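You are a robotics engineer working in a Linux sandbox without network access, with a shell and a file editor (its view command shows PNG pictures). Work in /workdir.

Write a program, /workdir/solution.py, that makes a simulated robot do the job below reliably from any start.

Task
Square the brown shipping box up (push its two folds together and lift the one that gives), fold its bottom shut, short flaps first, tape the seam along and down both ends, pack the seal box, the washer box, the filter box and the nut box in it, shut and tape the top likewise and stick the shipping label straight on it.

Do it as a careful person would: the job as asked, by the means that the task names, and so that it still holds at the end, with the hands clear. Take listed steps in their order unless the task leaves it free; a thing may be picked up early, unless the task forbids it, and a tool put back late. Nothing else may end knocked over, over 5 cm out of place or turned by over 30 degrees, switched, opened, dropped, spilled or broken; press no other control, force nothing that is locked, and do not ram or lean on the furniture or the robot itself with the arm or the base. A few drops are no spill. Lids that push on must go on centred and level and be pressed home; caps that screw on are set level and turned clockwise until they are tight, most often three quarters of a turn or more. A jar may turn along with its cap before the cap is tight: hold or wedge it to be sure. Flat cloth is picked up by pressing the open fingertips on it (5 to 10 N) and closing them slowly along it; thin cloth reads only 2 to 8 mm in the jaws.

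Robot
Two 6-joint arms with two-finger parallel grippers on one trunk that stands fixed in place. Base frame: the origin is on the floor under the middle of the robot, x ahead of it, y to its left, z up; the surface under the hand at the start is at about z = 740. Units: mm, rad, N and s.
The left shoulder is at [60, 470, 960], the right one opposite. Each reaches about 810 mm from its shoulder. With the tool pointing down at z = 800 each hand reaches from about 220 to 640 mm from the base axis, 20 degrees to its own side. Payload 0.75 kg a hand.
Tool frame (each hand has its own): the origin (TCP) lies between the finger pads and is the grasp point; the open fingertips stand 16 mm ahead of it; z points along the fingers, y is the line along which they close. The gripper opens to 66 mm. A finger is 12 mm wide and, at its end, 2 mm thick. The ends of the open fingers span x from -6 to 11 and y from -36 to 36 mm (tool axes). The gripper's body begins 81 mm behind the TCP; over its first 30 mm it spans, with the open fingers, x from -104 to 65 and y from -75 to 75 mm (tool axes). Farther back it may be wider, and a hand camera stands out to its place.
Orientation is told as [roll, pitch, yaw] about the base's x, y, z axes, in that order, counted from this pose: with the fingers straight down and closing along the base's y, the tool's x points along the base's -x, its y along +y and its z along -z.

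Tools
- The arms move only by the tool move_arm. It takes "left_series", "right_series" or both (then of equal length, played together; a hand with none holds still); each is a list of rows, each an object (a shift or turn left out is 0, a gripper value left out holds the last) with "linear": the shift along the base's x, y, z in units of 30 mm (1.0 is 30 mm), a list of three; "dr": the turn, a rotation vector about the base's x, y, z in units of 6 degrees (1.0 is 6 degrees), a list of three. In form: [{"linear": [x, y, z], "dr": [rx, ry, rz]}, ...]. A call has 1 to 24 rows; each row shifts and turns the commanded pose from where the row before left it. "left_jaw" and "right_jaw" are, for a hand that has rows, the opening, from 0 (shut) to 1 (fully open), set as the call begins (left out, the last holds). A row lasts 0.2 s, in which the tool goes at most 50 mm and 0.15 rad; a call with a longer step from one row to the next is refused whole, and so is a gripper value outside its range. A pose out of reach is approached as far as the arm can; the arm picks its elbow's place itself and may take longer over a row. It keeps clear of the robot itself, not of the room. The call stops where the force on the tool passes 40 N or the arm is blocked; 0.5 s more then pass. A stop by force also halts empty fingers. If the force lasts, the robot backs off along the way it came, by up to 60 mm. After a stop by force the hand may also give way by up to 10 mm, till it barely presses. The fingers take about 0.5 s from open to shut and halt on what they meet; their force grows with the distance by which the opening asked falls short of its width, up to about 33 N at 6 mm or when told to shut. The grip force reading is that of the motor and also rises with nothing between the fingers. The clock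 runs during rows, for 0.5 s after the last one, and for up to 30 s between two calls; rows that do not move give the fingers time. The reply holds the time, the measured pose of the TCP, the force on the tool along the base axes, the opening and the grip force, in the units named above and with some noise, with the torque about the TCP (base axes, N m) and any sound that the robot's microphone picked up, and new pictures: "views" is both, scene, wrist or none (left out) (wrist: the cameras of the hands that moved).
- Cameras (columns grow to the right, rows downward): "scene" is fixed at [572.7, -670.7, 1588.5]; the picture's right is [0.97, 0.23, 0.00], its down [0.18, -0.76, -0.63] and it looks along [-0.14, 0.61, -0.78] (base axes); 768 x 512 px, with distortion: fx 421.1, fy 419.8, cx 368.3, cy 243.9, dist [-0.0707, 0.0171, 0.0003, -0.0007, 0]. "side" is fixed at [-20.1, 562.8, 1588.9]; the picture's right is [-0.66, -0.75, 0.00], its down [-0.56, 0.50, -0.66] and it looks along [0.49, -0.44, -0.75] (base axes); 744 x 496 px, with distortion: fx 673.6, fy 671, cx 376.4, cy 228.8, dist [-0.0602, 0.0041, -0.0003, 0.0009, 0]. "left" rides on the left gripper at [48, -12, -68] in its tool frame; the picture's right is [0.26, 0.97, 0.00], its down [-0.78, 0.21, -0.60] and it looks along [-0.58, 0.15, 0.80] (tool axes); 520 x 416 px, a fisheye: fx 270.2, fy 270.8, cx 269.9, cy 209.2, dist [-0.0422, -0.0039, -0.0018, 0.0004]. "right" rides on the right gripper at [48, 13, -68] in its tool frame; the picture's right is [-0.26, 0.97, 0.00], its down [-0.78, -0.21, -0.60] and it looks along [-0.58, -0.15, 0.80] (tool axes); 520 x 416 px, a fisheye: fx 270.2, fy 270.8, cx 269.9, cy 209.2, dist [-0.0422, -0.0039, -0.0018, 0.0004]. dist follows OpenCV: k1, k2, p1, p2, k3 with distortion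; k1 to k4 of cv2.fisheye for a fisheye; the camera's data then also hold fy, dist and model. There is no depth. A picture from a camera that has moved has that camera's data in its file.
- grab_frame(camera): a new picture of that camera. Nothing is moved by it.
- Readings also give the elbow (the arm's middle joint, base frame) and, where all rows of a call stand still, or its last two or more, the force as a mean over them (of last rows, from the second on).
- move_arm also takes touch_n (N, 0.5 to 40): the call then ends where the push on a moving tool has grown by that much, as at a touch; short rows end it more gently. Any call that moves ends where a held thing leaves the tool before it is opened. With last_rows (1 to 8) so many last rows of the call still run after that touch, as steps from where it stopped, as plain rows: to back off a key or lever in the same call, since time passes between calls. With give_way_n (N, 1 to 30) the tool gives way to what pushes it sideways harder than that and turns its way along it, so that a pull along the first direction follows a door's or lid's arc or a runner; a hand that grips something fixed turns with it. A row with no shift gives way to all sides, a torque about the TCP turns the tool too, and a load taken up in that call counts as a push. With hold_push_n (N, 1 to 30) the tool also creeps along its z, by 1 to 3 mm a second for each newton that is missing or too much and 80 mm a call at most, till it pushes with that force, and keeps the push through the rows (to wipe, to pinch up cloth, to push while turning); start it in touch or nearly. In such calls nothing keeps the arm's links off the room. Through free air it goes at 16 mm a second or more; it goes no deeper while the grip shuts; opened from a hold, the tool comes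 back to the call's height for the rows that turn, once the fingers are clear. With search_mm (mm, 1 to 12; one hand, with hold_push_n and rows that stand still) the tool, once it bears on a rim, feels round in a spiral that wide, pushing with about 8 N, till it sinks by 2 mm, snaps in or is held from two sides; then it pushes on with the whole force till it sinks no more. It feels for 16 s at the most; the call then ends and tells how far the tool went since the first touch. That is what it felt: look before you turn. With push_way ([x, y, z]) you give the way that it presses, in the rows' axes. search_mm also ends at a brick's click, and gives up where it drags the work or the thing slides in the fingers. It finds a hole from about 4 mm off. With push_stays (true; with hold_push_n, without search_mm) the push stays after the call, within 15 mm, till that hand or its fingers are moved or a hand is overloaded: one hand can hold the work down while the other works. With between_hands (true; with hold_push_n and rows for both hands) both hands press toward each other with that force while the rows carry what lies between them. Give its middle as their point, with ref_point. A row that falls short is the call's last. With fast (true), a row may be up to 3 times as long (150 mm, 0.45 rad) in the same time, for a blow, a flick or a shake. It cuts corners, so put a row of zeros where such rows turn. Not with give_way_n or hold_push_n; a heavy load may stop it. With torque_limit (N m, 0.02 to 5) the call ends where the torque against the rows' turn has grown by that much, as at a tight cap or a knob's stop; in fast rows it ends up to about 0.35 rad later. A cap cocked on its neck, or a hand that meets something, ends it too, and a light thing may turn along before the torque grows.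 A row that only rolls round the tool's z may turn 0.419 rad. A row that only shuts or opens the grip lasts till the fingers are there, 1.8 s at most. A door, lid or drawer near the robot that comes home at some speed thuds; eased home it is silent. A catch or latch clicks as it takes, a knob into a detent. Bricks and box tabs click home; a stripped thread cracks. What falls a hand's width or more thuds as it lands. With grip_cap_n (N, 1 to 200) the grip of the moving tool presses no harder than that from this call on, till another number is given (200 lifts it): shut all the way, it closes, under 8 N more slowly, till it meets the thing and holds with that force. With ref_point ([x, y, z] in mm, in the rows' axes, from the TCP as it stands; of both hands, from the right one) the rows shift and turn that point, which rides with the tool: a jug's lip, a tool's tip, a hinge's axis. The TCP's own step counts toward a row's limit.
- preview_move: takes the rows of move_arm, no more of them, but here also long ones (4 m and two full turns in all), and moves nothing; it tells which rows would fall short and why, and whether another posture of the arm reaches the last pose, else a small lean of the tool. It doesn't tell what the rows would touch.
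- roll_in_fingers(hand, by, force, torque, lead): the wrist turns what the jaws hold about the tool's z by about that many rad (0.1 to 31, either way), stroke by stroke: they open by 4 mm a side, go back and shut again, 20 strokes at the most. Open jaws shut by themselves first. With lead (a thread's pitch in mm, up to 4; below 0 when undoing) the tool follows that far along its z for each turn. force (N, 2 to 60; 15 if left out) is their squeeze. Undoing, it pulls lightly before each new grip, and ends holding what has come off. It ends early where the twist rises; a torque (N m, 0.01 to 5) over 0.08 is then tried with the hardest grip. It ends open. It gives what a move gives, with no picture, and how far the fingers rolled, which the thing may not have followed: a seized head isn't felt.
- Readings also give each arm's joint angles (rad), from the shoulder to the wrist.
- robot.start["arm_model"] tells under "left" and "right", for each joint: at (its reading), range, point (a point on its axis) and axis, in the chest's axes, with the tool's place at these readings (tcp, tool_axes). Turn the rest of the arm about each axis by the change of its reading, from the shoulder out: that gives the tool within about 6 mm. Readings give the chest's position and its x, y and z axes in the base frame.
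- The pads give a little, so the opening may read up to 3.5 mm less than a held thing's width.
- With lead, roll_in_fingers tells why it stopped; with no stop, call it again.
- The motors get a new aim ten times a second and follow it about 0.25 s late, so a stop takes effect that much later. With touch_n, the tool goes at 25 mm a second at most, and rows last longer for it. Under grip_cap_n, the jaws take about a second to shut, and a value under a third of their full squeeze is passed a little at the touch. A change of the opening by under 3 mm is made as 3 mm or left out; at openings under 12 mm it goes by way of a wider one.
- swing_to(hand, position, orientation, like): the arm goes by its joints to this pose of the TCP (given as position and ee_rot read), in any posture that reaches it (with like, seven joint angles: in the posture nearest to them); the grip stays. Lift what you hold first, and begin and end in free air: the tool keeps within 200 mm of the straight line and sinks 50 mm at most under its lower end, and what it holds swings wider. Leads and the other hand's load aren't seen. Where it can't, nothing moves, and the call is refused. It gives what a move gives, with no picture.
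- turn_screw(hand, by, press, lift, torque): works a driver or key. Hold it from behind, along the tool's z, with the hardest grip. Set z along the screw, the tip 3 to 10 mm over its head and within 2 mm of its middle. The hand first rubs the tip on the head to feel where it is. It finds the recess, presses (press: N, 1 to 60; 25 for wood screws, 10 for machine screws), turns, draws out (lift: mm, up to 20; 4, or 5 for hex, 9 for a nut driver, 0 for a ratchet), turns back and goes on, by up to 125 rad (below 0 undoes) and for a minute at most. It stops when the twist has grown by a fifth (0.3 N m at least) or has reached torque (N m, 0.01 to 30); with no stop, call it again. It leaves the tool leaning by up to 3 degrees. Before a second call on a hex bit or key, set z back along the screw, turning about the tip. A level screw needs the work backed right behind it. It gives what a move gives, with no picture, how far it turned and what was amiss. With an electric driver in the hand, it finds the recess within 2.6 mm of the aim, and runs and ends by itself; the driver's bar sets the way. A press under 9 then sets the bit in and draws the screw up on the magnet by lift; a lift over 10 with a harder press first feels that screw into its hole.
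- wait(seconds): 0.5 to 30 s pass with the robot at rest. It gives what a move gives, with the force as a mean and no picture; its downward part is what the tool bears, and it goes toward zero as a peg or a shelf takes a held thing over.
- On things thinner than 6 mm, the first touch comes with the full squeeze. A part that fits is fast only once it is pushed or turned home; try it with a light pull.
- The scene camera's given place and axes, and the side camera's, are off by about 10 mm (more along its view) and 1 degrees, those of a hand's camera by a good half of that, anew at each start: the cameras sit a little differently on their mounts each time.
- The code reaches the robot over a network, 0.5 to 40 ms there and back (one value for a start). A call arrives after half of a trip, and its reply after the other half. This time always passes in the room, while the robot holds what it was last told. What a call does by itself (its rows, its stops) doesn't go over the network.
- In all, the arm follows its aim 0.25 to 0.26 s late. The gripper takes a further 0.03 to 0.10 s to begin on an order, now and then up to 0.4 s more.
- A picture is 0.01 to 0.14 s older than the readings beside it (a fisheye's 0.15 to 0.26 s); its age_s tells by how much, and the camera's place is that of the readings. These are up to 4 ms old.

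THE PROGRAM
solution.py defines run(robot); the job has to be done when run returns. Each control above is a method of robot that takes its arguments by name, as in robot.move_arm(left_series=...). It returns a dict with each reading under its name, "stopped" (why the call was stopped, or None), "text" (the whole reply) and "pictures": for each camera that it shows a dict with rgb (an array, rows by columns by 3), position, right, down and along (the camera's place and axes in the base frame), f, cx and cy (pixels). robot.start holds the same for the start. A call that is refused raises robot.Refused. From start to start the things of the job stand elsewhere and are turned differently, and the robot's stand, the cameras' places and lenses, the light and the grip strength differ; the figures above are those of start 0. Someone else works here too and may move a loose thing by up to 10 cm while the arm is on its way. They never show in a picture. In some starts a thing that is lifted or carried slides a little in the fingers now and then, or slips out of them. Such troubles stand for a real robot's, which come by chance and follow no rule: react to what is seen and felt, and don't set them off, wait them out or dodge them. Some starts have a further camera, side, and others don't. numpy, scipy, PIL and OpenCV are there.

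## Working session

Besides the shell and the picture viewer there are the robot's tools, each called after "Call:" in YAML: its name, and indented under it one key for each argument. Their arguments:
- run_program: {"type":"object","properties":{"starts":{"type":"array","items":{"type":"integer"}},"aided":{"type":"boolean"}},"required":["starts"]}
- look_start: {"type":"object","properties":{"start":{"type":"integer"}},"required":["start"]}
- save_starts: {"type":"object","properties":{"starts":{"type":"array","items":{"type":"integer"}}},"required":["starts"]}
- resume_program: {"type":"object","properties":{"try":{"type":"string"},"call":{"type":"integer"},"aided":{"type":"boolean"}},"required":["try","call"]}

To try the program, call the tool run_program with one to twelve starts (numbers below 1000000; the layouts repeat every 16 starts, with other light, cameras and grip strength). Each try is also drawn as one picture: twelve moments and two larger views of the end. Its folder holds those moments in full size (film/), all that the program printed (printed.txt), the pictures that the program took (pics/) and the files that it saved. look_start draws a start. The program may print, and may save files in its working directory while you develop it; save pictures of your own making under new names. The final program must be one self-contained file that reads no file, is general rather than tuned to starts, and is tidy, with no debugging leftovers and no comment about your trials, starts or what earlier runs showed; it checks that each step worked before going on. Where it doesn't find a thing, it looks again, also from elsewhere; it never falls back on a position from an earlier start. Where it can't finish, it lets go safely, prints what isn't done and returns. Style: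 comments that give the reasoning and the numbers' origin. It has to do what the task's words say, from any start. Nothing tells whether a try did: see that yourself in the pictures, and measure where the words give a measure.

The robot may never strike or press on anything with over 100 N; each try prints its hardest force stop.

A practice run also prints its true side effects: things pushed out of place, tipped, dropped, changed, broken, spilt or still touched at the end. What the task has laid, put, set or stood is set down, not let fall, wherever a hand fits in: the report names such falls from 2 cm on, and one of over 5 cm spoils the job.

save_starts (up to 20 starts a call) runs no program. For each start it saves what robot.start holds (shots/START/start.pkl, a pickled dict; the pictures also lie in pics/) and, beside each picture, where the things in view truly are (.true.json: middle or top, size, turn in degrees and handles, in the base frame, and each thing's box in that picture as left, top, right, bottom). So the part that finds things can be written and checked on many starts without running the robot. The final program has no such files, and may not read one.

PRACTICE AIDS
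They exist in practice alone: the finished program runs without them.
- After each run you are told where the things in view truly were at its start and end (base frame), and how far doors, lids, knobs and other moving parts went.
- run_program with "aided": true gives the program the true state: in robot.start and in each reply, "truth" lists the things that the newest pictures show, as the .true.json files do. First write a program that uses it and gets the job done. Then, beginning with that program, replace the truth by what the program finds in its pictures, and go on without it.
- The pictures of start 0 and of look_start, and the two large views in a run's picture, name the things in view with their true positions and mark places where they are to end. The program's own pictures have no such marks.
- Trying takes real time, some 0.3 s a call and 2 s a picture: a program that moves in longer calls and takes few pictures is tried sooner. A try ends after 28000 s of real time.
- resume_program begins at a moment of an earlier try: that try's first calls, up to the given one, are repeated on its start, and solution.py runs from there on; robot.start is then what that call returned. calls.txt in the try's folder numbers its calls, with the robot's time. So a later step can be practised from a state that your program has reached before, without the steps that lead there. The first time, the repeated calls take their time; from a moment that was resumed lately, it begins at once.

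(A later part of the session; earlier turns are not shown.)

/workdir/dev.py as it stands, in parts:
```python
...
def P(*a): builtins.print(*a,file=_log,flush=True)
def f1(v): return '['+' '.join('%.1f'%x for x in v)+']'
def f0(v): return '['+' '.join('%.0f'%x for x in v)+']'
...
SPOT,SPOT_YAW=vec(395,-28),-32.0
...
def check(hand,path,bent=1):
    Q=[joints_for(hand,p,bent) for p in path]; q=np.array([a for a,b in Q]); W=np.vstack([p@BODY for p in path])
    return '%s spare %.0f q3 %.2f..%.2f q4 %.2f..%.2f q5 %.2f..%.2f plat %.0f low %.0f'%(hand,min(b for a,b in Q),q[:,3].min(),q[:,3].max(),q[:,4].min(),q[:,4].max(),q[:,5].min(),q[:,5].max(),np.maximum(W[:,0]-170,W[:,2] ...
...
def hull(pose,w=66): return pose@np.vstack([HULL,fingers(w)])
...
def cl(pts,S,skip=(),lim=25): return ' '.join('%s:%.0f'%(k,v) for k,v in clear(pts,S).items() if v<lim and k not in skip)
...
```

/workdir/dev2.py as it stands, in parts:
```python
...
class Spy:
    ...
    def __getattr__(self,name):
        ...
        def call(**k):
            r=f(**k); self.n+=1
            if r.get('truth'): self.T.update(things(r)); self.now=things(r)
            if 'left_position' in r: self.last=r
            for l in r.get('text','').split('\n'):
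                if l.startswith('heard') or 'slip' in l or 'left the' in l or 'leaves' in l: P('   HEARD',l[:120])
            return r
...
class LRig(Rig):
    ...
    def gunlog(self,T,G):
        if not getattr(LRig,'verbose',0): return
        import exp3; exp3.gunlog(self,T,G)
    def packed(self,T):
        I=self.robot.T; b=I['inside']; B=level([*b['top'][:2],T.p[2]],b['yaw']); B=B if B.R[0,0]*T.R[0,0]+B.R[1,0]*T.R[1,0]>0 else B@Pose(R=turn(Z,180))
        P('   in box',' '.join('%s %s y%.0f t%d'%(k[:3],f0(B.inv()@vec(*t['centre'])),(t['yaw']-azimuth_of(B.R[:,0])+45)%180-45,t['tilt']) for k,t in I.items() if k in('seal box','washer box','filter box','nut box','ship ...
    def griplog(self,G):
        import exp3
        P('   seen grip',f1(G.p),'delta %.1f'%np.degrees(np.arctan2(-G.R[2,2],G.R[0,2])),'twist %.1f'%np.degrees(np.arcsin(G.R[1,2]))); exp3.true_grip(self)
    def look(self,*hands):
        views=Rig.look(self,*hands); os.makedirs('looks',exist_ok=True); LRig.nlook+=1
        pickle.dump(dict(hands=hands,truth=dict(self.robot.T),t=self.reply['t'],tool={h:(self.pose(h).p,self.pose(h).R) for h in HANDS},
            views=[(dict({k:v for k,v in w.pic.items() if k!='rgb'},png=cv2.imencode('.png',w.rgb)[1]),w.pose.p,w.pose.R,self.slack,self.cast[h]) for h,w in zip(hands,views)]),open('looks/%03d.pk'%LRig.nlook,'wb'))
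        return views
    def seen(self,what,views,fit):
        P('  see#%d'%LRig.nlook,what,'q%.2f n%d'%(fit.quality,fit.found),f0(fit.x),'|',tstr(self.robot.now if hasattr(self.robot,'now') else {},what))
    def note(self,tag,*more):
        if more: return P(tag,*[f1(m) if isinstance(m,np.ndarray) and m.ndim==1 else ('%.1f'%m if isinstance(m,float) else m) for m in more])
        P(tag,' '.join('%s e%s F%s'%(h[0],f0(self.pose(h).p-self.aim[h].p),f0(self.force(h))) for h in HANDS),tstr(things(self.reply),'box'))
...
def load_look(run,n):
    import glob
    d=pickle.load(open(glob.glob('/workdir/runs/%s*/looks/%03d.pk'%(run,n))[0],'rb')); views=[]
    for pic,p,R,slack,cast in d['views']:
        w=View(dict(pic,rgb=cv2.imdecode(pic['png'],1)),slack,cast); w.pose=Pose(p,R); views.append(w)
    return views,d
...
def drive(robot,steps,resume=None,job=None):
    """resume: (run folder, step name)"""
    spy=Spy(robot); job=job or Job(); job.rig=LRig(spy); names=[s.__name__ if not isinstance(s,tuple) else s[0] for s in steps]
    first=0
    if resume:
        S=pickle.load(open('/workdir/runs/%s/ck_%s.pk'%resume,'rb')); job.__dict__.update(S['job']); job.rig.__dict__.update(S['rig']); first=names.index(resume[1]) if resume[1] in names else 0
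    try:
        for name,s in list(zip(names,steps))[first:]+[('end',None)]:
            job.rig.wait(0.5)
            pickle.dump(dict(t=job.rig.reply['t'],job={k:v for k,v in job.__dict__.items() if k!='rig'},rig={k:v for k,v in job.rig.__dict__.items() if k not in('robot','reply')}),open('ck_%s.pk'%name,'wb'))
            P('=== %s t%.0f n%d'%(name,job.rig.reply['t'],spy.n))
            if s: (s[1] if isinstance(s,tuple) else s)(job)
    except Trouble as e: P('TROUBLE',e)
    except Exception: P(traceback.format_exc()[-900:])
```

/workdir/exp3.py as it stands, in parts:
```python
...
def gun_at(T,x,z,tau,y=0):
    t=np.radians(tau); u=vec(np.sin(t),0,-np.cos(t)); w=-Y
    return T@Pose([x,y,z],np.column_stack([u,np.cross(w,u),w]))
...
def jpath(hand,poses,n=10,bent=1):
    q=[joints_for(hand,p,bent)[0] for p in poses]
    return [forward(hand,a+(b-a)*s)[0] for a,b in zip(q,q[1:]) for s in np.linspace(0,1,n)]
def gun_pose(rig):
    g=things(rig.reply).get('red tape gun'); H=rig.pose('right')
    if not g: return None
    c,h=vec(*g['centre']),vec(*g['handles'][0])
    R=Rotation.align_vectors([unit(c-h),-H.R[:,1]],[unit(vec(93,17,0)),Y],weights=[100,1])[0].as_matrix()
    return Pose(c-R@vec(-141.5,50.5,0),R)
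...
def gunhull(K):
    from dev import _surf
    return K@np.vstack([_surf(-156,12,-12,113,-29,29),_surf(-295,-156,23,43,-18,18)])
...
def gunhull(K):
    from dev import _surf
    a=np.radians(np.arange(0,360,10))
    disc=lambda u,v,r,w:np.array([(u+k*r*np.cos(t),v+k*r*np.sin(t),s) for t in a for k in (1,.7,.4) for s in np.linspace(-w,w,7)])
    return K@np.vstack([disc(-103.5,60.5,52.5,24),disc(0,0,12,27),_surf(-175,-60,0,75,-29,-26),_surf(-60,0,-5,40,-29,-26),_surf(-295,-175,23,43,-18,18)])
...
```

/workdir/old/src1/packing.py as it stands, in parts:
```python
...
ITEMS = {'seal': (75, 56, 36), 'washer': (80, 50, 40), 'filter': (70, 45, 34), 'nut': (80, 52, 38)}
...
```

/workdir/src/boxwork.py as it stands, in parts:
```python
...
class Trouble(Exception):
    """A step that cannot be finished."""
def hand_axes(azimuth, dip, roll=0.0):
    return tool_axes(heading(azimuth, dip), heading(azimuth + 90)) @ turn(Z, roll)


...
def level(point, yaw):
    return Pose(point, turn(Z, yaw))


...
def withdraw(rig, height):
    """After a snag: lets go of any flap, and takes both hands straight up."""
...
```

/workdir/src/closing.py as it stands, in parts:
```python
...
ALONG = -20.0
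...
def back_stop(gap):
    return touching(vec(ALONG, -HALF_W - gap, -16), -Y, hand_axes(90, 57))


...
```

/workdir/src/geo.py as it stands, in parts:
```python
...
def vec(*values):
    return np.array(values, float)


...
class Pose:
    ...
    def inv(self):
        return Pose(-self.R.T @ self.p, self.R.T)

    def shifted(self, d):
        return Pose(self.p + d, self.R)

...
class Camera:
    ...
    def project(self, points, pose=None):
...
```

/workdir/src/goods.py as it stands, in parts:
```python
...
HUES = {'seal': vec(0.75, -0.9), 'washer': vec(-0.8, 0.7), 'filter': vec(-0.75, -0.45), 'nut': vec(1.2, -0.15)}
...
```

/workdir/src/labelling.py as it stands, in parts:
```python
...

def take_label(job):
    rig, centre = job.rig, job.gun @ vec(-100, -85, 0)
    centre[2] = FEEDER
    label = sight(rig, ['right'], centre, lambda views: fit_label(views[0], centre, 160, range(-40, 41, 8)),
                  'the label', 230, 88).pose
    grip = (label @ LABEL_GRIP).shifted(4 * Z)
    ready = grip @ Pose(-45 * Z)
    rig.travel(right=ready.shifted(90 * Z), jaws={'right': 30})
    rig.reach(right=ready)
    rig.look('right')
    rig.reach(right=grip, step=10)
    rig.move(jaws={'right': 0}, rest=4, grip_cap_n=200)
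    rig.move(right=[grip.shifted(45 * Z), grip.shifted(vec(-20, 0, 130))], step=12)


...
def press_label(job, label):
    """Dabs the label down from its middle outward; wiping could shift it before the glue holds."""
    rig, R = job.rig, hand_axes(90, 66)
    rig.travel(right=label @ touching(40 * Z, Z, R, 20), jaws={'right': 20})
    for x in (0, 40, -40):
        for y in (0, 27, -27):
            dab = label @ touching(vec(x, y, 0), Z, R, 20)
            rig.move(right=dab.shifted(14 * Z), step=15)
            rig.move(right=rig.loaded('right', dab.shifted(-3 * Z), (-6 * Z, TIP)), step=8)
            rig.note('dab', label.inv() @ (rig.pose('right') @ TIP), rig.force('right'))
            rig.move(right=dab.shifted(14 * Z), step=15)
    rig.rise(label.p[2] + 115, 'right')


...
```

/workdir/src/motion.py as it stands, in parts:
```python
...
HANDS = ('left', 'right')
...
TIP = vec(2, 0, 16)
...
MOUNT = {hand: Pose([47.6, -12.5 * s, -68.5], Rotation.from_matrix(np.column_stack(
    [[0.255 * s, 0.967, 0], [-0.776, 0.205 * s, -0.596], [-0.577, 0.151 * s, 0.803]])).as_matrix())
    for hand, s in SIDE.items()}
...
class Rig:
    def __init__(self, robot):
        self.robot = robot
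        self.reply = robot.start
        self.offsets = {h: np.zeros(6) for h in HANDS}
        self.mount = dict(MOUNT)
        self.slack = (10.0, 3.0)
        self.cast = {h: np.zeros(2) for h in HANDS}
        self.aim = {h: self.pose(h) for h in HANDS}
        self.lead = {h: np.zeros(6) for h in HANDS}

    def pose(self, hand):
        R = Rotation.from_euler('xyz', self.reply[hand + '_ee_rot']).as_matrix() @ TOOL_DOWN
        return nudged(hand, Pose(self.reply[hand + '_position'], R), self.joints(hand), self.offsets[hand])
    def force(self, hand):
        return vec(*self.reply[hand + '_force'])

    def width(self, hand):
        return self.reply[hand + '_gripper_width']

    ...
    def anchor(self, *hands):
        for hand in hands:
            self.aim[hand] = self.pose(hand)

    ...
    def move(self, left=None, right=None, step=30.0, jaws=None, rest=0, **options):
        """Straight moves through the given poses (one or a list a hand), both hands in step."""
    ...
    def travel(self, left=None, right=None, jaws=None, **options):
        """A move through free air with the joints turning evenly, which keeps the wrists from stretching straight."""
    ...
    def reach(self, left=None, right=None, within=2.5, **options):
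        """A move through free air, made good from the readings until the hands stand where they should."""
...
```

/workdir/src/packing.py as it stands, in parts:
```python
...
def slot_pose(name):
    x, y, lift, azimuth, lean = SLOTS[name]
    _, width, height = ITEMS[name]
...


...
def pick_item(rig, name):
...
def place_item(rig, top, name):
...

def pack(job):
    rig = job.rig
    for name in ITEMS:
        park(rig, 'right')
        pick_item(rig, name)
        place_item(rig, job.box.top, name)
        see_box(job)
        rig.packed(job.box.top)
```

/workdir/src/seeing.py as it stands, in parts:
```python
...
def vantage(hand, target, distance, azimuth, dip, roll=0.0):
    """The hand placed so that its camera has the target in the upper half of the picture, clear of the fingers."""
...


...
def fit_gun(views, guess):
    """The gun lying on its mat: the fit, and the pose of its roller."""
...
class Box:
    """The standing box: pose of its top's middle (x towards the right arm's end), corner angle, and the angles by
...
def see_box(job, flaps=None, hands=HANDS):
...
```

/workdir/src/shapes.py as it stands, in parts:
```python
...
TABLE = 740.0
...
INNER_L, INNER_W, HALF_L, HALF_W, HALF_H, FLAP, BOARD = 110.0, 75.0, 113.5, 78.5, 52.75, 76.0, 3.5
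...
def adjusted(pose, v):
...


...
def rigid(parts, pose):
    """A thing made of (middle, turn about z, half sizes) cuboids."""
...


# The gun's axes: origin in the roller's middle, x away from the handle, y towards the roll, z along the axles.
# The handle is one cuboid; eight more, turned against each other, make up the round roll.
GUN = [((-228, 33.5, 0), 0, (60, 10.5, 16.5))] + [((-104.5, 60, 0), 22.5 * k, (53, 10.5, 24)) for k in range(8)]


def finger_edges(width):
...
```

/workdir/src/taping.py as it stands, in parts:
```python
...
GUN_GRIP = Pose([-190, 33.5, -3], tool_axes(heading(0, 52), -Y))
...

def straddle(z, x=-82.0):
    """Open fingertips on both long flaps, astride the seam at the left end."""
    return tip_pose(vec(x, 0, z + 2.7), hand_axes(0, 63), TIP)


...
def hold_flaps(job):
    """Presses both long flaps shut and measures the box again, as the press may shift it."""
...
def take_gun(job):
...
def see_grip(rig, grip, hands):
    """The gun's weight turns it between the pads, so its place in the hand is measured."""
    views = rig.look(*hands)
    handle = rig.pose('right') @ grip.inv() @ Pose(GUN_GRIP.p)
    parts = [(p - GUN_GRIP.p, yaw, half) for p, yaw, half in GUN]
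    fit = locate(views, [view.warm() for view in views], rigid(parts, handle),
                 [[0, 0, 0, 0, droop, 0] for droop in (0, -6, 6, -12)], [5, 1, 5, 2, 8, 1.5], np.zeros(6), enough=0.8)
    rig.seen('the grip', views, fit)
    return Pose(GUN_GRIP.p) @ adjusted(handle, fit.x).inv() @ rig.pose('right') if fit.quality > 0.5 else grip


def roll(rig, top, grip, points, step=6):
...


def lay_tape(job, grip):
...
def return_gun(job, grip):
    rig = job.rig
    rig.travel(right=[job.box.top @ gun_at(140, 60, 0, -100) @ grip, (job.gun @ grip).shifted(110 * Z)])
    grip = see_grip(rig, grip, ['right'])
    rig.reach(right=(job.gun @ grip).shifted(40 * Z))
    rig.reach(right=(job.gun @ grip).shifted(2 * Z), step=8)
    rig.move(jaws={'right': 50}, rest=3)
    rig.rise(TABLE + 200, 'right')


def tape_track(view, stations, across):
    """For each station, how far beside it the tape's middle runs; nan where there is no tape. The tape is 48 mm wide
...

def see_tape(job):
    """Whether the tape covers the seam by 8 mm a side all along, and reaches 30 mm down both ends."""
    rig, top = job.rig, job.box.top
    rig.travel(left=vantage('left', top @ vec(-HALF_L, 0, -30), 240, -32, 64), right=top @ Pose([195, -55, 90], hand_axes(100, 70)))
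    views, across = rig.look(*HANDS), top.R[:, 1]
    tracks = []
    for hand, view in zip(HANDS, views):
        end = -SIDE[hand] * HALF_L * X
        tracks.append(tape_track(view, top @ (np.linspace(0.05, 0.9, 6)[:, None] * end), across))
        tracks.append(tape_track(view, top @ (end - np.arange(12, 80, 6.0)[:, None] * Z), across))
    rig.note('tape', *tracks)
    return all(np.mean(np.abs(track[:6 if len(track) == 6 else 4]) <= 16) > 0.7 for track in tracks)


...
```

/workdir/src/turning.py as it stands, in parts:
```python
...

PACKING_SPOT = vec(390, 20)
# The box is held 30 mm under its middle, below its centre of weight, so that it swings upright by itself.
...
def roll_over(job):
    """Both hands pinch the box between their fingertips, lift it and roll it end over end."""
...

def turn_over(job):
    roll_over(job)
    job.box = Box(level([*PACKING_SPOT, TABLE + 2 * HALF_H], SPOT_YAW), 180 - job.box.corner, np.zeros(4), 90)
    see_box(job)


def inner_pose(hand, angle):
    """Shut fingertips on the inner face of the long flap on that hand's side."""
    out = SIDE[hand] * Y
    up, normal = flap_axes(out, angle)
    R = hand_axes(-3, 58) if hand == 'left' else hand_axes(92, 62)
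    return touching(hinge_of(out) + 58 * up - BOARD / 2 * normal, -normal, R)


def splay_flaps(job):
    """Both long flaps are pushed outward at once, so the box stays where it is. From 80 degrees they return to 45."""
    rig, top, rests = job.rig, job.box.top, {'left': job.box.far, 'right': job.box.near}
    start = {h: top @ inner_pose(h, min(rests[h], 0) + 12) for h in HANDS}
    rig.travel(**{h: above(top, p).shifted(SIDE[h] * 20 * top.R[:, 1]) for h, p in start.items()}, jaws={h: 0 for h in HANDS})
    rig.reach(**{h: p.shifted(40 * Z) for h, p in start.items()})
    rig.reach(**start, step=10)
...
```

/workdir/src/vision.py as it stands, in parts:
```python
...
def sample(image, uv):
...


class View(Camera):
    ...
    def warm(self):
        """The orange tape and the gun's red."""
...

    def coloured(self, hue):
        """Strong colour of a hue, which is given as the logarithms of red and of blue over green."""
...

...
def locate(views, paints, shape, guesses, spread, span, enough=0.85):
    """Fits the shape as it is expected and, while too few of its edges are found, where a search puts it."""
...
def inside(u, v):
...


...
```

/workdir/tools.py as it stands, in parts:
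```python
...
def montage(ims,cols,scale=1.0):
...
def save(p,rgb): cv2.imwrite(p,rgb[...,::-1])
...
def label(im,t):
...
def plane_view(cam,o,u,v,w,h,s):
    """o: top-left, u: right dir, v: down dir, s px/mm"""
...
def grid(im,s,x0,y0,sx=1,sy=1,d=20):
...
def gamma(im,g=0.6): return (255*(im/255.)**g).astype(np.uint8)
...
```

View /workdir/tmp/v.png

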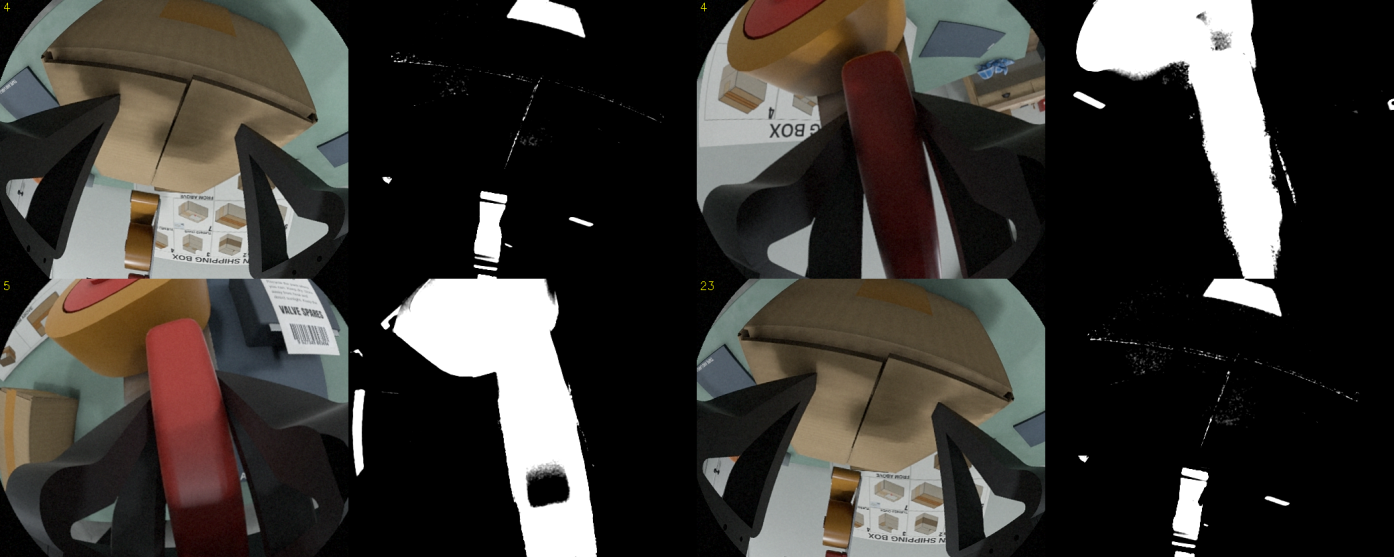

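```bash
cd /workdir && ./py - <<'EOF'
from dev2 import *
from tools import *
from labelling import *
ims=[]
for n in (2,3):
    v,d=load_look('072',n); w=v[0]
    fit,G=fit_gun(v,level([552,-388,775],-4)); w.pose=fit.poses[0]
    im=plane_view(w,G@vec(-200,130,24),G.R[:,0],-G.R[:,1],240,170,2.8); ims.append(grid(gamma(im,0.6),2.8,-200,130,1,-1))
save('tmp/v.png',montage(ims,2))
import exp3
for gy in (-283,-378,-475):
  for sp,z in (((380,-45),845),((415,-27),845),((380,-45),919)):
    T=level([sp[0],max(sp[1],gy+256),z],-32); gun=level([552,gy,775],0)
    feeder=[('feeder',gun@Pose([-90,-85,6]),vec(58,55,41))]
    for nm,way in (('out',[gun.shifted(110*Z),T@gun_at(175,30,0)]),('back',[T@gun_at(140,60,0,-100),gun.shifted(110*Z)])):
        path=exp3.jpath('right',[g@GUN_GRIP for g in way],15)
        H=np.vstack([exp3.gunhull(p@GUN_GRIP.inv()) for p in path])
        nose=np.array([(p@GUN_GRIP.inv())@np.array([[12,0,-29],[0,-12,-29],[12,0,29],[0,-12,29]]) for p in path]).reshape(-1,3)
        print(gy,sp,z,nm,'low %.0f'%nose[:,2].min(),cl(nose,feeder,lim=99),'maxx %.0f'%H[:,0].max(),check('right',path)[:60])
EOF
```

```text
-283 (380, -45) 845 out low 779 feeder:-4 maxx 637 right spare 91 q3 -1.07..0.66 q4 0.58..0.76 q5 -1.38..-0.88 
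-283 (380, -45) 845 back low 791 feeder:-28 maxx 565 right spare 164 q3 -1.07..0.72 q4 0.58..0.77 q5 -1.38..-0.99
-283 (415, -27) 845 out low 781 feeder:4 maxx 672 right spare 63 q3 -1.07..0.64 q4 0.58..0.83 q5 -1.38..-0.85 
-283 (415, -27) 845 back low 790 feeder:-27 maxx 589 right spare 137 q3 -1.07..0.73 q4 0.58..0.81 q5 -1.38..-0.99
-283 (380, -45) 919 out low 826 feeder:19 maxx 637 right spare 55 q3 -1.07..0.53 q4 0.58..0.96 q5 -1.38..-0.69 
-283 (380, -45) 919 back low 835 feeder:13 maxx 569 right spare 117 q3 -1.07..0.60 q4 0.58..0.97 q5 -1.38..-0.79
-378 (380, -45) 845 out low 791 feeder:11 maxx 637 right spare 98 q3 -1.20..0.69 q4 0.39..0.77 q5 -1.47..-0.93 
-378 (380, -45) 845 back low 800 feeder:-13 maxx 568 right spare 169 q3 -1.20..0.76 q4 0.39..0.80 q5 -1.47..-1.04
-378 (415, -27) 845 out low 797 feeder:36 maxx 672 right spare 63 q3 -1.20..0.64 q4 0.39..0.83 q5 -1.47..-0.85 
-378 (415, -27) 845 back low 803 feeder:-10 maxx 589 right spare 137 q3 -1.20..0.73 q4 0.39..0.81 q5 -1.47..-0.99
-378 (380, -45) 919 out low 841 feeder:49 maxx 638 right spare 61 q3 -1.20..0.57 q4 0.39..0.97 q5 -1.47..-0.74 
-378 (380, -45) 919 back low 848 feeder:26 maxx 579 right spare 122 q3 -1.20..0.63 q4 0.39..0.99 q5 -1.47..-0.84
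-475 (380, -45) 845 out low 810 feeder:50 maxx 649 right spare 98 q3 -1.02..0.69 q4 0.11..0.77 q5 -2.00..-0.93 
-475 (380, -45) 845 back low 819 feeder:14 maxx 584 right spare 169 q3 -1.02..0.76 q4 0.11..0.80 q5 -2.00..-1.04
-475 (415, -27) 845 out low 816 feeder:50 maxx 684 right spare 63 q3 -1.02..0.64 q4 0.11..0.83 q5 -2.00..-0.85 
-475 (415, -27) 845 back low 822 feeder:35 maxx 604 right spare 137 q3 -1.02..0.73 q4 0.11..0.81 q5 -2.00..-0.99
-475 (380, -45) 919 out low 856 feeder:50 maxx 664 right spare 61 q3 -1.02..0.57 q4 0.11..0.97 q5 -2.00..-0.74 
-475 (380, -45) 919 back low 856 feeder:50 maxx 598 right spare 122 q3 -1.02..0.63 q4 0.11..0.99 q5 -2.00..-0.84
```

View /workdir/tmp/v.png

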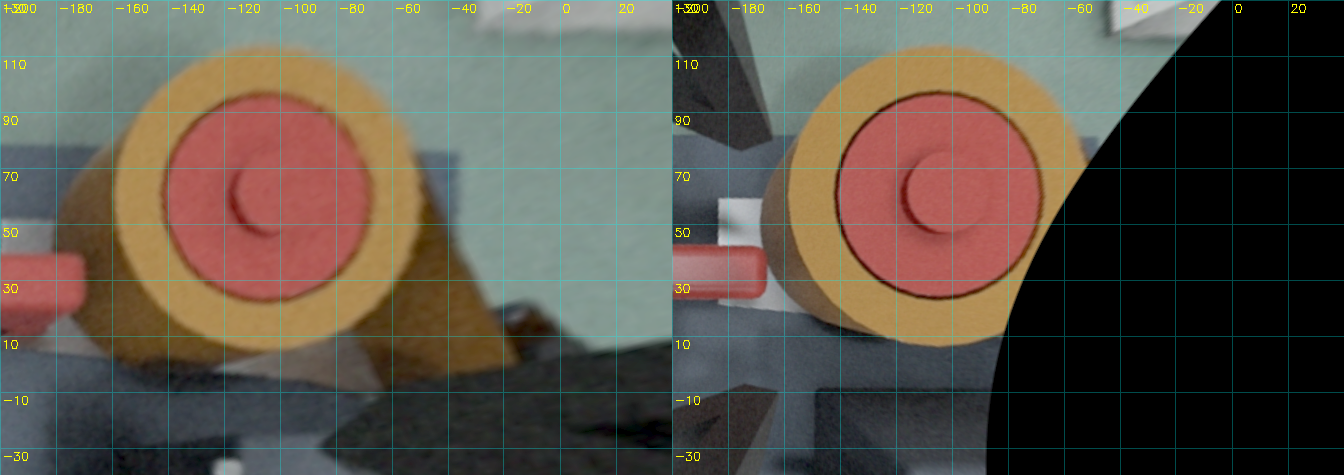

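```bash
cd /workdir && python3 - <<'EOF'
p='src/shapes.py'; s=open(p).read()
s=s.replace('''# The handle is one cuboid; eight more, turned against each other, make up the round roll.
GUN = [((-228, 33.5, 0), 0, (60, 10.5, 16.5))] + [((-104.5, 60, 0), 22.5 * k, (53, 10.5, 24)) for k in range(8)]
''','''# The handle is one cuboid; eight more, turned against each other, make up the round roll.
GUN = [((-228, 33.5, 0), 0, (60, 10.5, 16.5))] + [((-104.5, 60, 0), 22.5 * k, (53, 10.5, 24)) for k in range(8)]
TAPE_RUN = ((-33, 34, 0), -62, (38, 0.5, 24))
''')
open(p,'w').write(s)
p='src/motion.py'; s=open(p).read()
s=s.replace('''        return views

    def compliance''','''        self.views = views
        return views

    def compliance''')
s=s.replace('''        self.lead = {h: np.zeros(6) for h in HANDS}

    def pose''','''        self.lead = {h: np.zeros(6) for h in HANDS}
        self.views = []

    def pose''')
open(p,'w').write(s)
p='dev2.py'; s=open(p).read()
s=s.replace("if k not in('robot','reply')","if k not in('robot','reply','views')")
open(p,'w').write(s)

p='src/taping.py'; s=open(p).read()
s=s.replace("parts = [(p - GUN_GRIP.p, yaw, half) for p, yaw, half in GUN]","parts = [(p - GUN_GRIP.p, yaw, half) for p, yaw, half in GUN + [TAPE_RUN]]")
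s=s.replace("if fit.quality > 0.5 else grip","if fit.found >= 15 else grip")
s=s.replace('''    rig.travel(right=[job.box.top @ gun_at(140, 60, 0, -100) @ grip, (job.gun @ grip).shifted(110 * Z)])
''','''    rig.travel(right=[hover(job.box.top, 140, -100) @ grip, (job.gun @ grip).shifted(150 * Z)])
''')
s=s.replace('''def straddle(''','''def hover(top, x, y=0.0):
    """The gun upright and so high that its roller clears the label feeder as it swings to or from its mat."""
    return top @ gun_at(x, TABLE + 235 - top.p[2], 0, y)


def straddle(''')
a=s.index('def see_tape')
s=s[:a]+'''def taped(views, top, stations):
    """For each station on the seam's line, whether a picture shows tape that laps it by 8 mm a side."""
    return np.any([np.abs(tape_track(view, top @ stations, top.R[:, 1])) <= 16 for view in views], 0)


SEAM = np.arange(-100, 101, 20.0)[:, None] * X


def tape_missing(job):
    """The number of places without tape, of eleven on the seam and five on the upper 42 mm of each end."""
    rig, top = job.rig, see_box(job, [90] * 4).top
    views = rig.views
    rig.travel(left=vantage('left', top @ vec(-HALF_L, 0, -30), 240, -32, 64), right=top @ Pose([185, -25, 95], hand_axes(120, 68)))
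    found = [taped(views + rig.look(*HANDS), top, SEAM)]
    for hand, view in zip(HANDS, rig.views):
        found.append(taped([view], top, -SIDE[hand] * HALF_L * X - np.arange(14, 43, 7.0)[:, None] * Z))
    rig.note('tape', *[''.join('#' if v else '-' for v in f) for f in found])
    return int(np.sum(~np.concatenate(found)))


def run_tape(job):
    rig = job.rig
    hold_flaps(job)
    take_gun(job)
    rig.move(right=(job.gun @ GUN_GRIP).shifted(150 * Z))
    rig.travel(right=[hover(job.box.top, 160) @ GUN_GRIP, job.box.top @ gun_at(160, -20, 0) @ GUN_GRIP])
    grip = see_grip(rig, GUN_GRIP, HANDS)
    rig.griplog(grip)
    rig.anchor('right')
    lay_tape(job, grip)
    return_gun(job, grip)


def tape_seam(job):
    """A strip that has run off the seam or broken off is gone over with another."""
    for allowed in (0, 0, 2):
        run_tape(job)
        if tape_missing(job) <= allowed:
            return
    raise Trouble('the tape does not cover the seam and its ends')
'''
open(p,'w').write(s)

p='src/turning.py'; s=open(p).read()
a=s.index('def turn_over'); b=s.index('def inner_pose')
s=s[:a]+'''def turn_over(job):
    """Either way up the box has the same outline; the tape tells which side is on top."""
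    rig, taped_top, corner = job.rig, job.box.top.p[2], job.box.corner
    for _ in range(3):
        place = level([*PACKING_SPOT, 0], SPOT_YAW)
        try:
            roll_over(job)
        except Snag:
            withdraw(rig, taped_top + 60)
            place = job.box.top
        job.box = Box(Pose([*place.p[:2], TABLE + 2 * HALF_H], place.R), 180 - corner, np.zeros(4), 90)
        top = see_box(job).top
        top = Pose([*top.p[:2], taped_top], top.R)
        if taped(rig.views, top, SEAM).mean() < 0.5:
            return
        job.box = Box(top, corner, [90] * 4, 0)
    raise Trouble('the box could not be turned over')


'''+s[b:]
s=s.replace("PACKING_SPOT = vec(390, 20)","PACKING_SPOT = vec(385, 25)")
open(p,'w').write(s)

p='src/packing.py'; s=open(p).read()
a=s.index('def pack(')
s=s[:a]+'''def in_box(views, top, name):
    """The area (mm2) of the item's colour that shows through the box's opening, at the height of the item's top."""
    x, y = np.meshgrid(np.arange(-105, 106, 2.0), np.arange(-70, 71, 2.0))
    points = np.stack([x, y, np.full_like(x, slot_pose(name).p[2])], -1)
    areas = []
    for view in views:
        eye = top.inv() @ view.pose.p
        rim = points + (eye - points) * points[..., 2:] / (points[..., 2:] - eye[2])
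        through = inside(rim[..., 0] / INNER_L, rim[..., 1] / INNER_W)
        areas.append(4 * (sample(view.coloured(HUES[name]), view.project(top @ points)) * through).sum())
    return max(areas)


def pack_item(job, name):
    rig = job.rig
    for _ in range(4):
        try:
            pick_item(rig, name)
            place_item(rig, job.box.top, name)
        except Snag:
            withdraw(rig, TABLE + 235)
        top = see_box(job).top
        rig.travel(left=vantage('left', top @ slot_pose(name).p, 300, -40, 92))
        area = in_box(rig.look(*HANDS), top, name)
        rig.note('area', area)
        rig.packed(top)
        if area > 400:
            return
    raise Trouble('the %s box could not be packed' % name)


def pack(job):
    for name in ITEMS:
        pack_item(job, name)
'''
open(p,'w').write(s)

p='src/labelling.py'; s=open(p).read()
s=s.replace("dab.shifted(-3 * Z), (-6 * Z, TIP)","dab, (-5 * Z, TIP)")
s=s.replace("            rig.note('dab', label.inv() @ (rig.pose('right') @ TIP), rig.force('right'))\n","            rig.note('dab', (label.inv() @ (rig.pose('right') @ TIP))[2], rig.force('right')[2])\n")
s=s.replace('''def take_label''','''def push_out(job):
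    """The hand that lays the label reaches back over the robot's platform unless the box stands 395 mm out."""
    rig, top = job.rig, job.box.top
    way = (400 - top.p[0]) / top.R[0, 1]
    if way > 12:
        top = top @ Pose(-ALONG * X)
        rig.travel(right=(top @ back_stop(25)).shifted(70 * Z), jaws={'right': 60})
        rig.reach(right=top @ back_stop(15))
        rig.move(right=top @ back_stop(-way), step=8)
        rig.move(right=(top @ back_stop(25 - way)).shifted(70 * Z))
        job.box.top = job.box.top @ Pose(way * Y)
    see_box(job)


def take_label''')
s=s.replace("    take_label(job)\n    lay","    push_out(job)\n    take_label(job)\n    lay")
open(p,'w').write(s)

p='dev2.py'; s=open(p).read()
s=s.replace('''        if not getattr(LRig,'verbose',0): return
        import exp3; exp3.gunlog(self,T,G)''','''        import exp3
        K=exp3.gun_pose(self); I=self.robot.T; side='bottom' if T.p[2]>880 else 'top'
        if K is None or 'front %s flap'%side not in I or 'back %s flap'%side not in I: return
        a,b=vec(*I['front %s flap'%side]['centre']),vec(*I['back %s flap'%side]['centre']); yaw=I['front %s flap'%side]['yaw']; yaw=(yaw+32+45)%90-45-32
        B=level([*(a+b)[:2]/2,919.75 if side=='bottom' else 845.5],yaw); g=K.inv()@self.pose('right')
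        self.track=getattr(self,'track',[])+['%s%s'%(f0(B.inv()@K.p),'S' if 'snap' in self.reply['text'] else '')]
        if len(self.track)>=22: P('   track',''.join(self.track),'dl %.0f w%.1f'%(np.degrees(np.arctan2(-g.R[2,2],g.R[0,2])),self.width('right'))); self.track=[]''')
s=s.replace("if l.startswith('heard') or","if l.startswith('heard') and not set(l[7:].split(', '))<={'rip','snap'} or")
s=s.replace("        import exp3\n        P('   seen grip'","        import exp3; self.track=[]\n        P('   seen grip'")
open(p,'w').write(s)
EOF
./py - <<'EOF'
from dev2 import *
from labelling import *
T=level([380,-45,845.5],-32)
H=T@Pose([185,-25,95],hand_axes(120,68)); C=H@MOUNT['right']
cam=Camera(dict(position=C.p,right=C.R[:,0],down=C.R[:,1],along=C.R[:,2],f=270,cx=270,cy=209,model='fisheye',dist=[-.04,0,0,0]))
print(check('right',[H]),'maxx %.0f'%hull(H)[:,0].max(),cam.project(T@np.array([[113,0,0],[113,0,-50],[113,60,-30],[113,-60,-30],[60,0,0]])).round().tolist(),f0(T.inv()@C.p))
T=level([415,-27,919.5],-32); print(check('right',[T@Pose([185,-25,95],hand_axes(120,68))]),check('right',[hover(T,160)@GUN_GRIP]),check('right',[hover(T,140,-100)@GUN_GRIP]))
T=level([385,25,845.5],-32)
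for n in ITEMS:
    H=vantage('left',T@slot_pose(n).p,300,-40,92); print(check('left',[H]),f0(T.inv()@(H@MOUNT['left']).p))
for r,n in (('072',4),('071',23),('069',4),('072',5),('069',5)):
    v,d=load_look(r,n); H=Pose(*d['tool']['right'])
    handle=H@GUN_GRIP.inv()@Pose(GUN_GRIP.p)
    for G in (GUN,GUN+[TAPE_RUN]):
        parts=[(p-GUN_GRIP.p,yaw,half) for p,yaw,half in G]
        fit=locate(v,[w.warm() for w in v],rigid(parts,handle),[[0,0,0,0,droop,0] for droop in (0,-6,6,-12)],[5,1,5,2,8,1.5],np.zeros(6),enough=0.8)
        print(r,n,len(G),'%.2f'%fit.quality,fit.found,f1(fit.x),'roller',f1(handle.inv()@(adjusted(handle,fit.x)@-GUN_GRIP.p)+GUN_GRIP.p))
EOF
```

```text
right spare 64 q3 0.36..0.36 q4 1.24..1.24 q5 -1.16..-1.16 plat 277 low 977 maxx 598 [[345.0, 119.0], [328.0, 82.0], [306.0, 147.0], [368.0, 32.0], [399.0, 135.0]] [209 -92 141]
right spare 1 q3 0.34..0.34 q4 1.71..1.71 q5 -0.99..-0.99 plat 312 low 1051 right spare 21 q3 0.49..0.49 q4 1.13..1.13 q5 -0.60..-0.60 plat 337 low 1154 right spare 95 q3 0.61..0.61 q4 1.00..1.00 q5 -0.81..-0.81 plat 321 low 1154
left spare 24 q3 0.01..0.01 q4 1.73..1.73 q5 0.35..0.35 plat 230 low 1063 [-93 -48 220]
left spare 61 q3 0.01..0.01 q4 1.61..1.61 q5 0.25..0.25 plat 236 low 1069 [-113 14 226]
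left spare 63 q3 0.01..0.01 q4 1.59..1.59 q5 0.39..0.39 plat 230 low 1063 [-143 -48 220]
left spare 26 q3 0.01..0.01 q4 1.79..1.79 q5 0.36..0.36 plat 265 low 1098 [-113 -44 255]
072 4 9 0.55 48 [0.7 0.1 0.7 0.3 2.8 0.3] roller [0.8 1.0 -8.7]
072 4 10 0.60 62 [1.7 0.1 -0.5 -0.2 1.8 0.4] roller [1.9 1.5 -6.5]
071 23 9 0.48 43 [3.1 0.1 -3.6 0.9 1.1 0.4] roller [3.4 1.3 -7.6]
071 23 10 0.64 66 [3.7 0.2 -0.7 0.4 2.9 0.4] roller [3.8 1.4 -10.5]
069 4 9 0.53 38 [3.3 0.1 -1.3 0.3 3.2 0.1] roller [3.2 0.3 -12.2]
069 4 10 0.60 52 [3.8 0.2 -1.3 0.5 3.5 0.1] roller [3.7 0.4 -13.1]
072 5 9 0.62 25 [3.4 0.1 -0.1 -0.0 12.2 0.8] roller [0.2 2.8 -40.4]
072 5 10 0.62 25 [3.4 0.1 -0.1 -0.0 12.2 0.8] roller [0.2 2.8 -40.4]
069 5 9 0.50 23 [5.7 0.1 -0.1 -0.1 9.9 -0.9] roller [2.9 -2.9 -32.7]
069 5 10 0.50 23 [5.7 0.1 -0.1 -0.1 9.9 -0.9] roller [2.9 -2.9 -32.7]
```

```bash
cd /workdir && sed -i 's/top @ Pose(\[185, -25, 95\], hand_axes(120, 68))/top @ Pose([185, -30, 90], hand_axes(120, 64))/' src/taping.py && cat > solution.py <<'EOF'
import sys
sys.path.insert(0,'/workdir')
from dev2 import *
from labelling import *
STEPS=[survey,square_box,stand_up,('fold1',fold_flaps),('tape1',tape_seam),turn_over,open_wide,pack,('fold2',fold_flaps),('tape2',tape_seam),stick_label]
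def run(robot):
    drive(robot,STEPS)
EOF
cat > brief <<'EOF'
#!/usr/bin/env python3
"""brief RUN: the steps with their times, and whatever went wrong"""
import sys,glob,re,os
runs=sorted(os.listdir('/workdir/runs')); pre=sys.argv[1] if len(sys.argv)>1 else runs[-1].split('_')[0]
for d in sorted(glob.glob('/workdir/runs/%s*'%pre),key=lambda d:int(d.split('start')[1])):
    if not os.path.exists(d+'/log.txt'): continue
    L=open(d+'/log.txt').read().split('\n'); out=[]; line=os.path.basename(d)+':'; last=None
    for l in L:
        if l.startswith('==='): line+=' '+l.split()[1]+'@'+l.split()[2][1:]
        elif l.startswith('-- '): line+=' '+{'drag_to_spot':'D','fold_short_flaps':'S','fold_near_flap':'N','fold_far_flap':'F'}.get(l.split()[1],l.split()[1])
        else:
            q=re.search(r'see#\d+ (.*) q([\d.]+)',l)
            bad=any(k in l for k in('STOP','SHORT','HEARD','TROUBLE','Error','File "','SNAG')) or (l.startswith('tape') and '-' in l) or (q and float(q.group(2))<0.7 and 'grip' not in l and not('gun' in l and float(q.group(2))>0.5))
            if bad and l[:60]!=last: out+=[line,'      '+l.strip()[:int(os.environ.get('W',150))]] if line.strip() else ['      '+l.strip()[:int(os.environ.get('W',150))]]; line='  '; last=l[:60]
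    print('\n'.join(out+[line]))
    e=[l for l in L if 'in box' in l]
    if e: print('   ',e[-1].strip())
EOF
chmod +x brief
```

```text
(no output)
```

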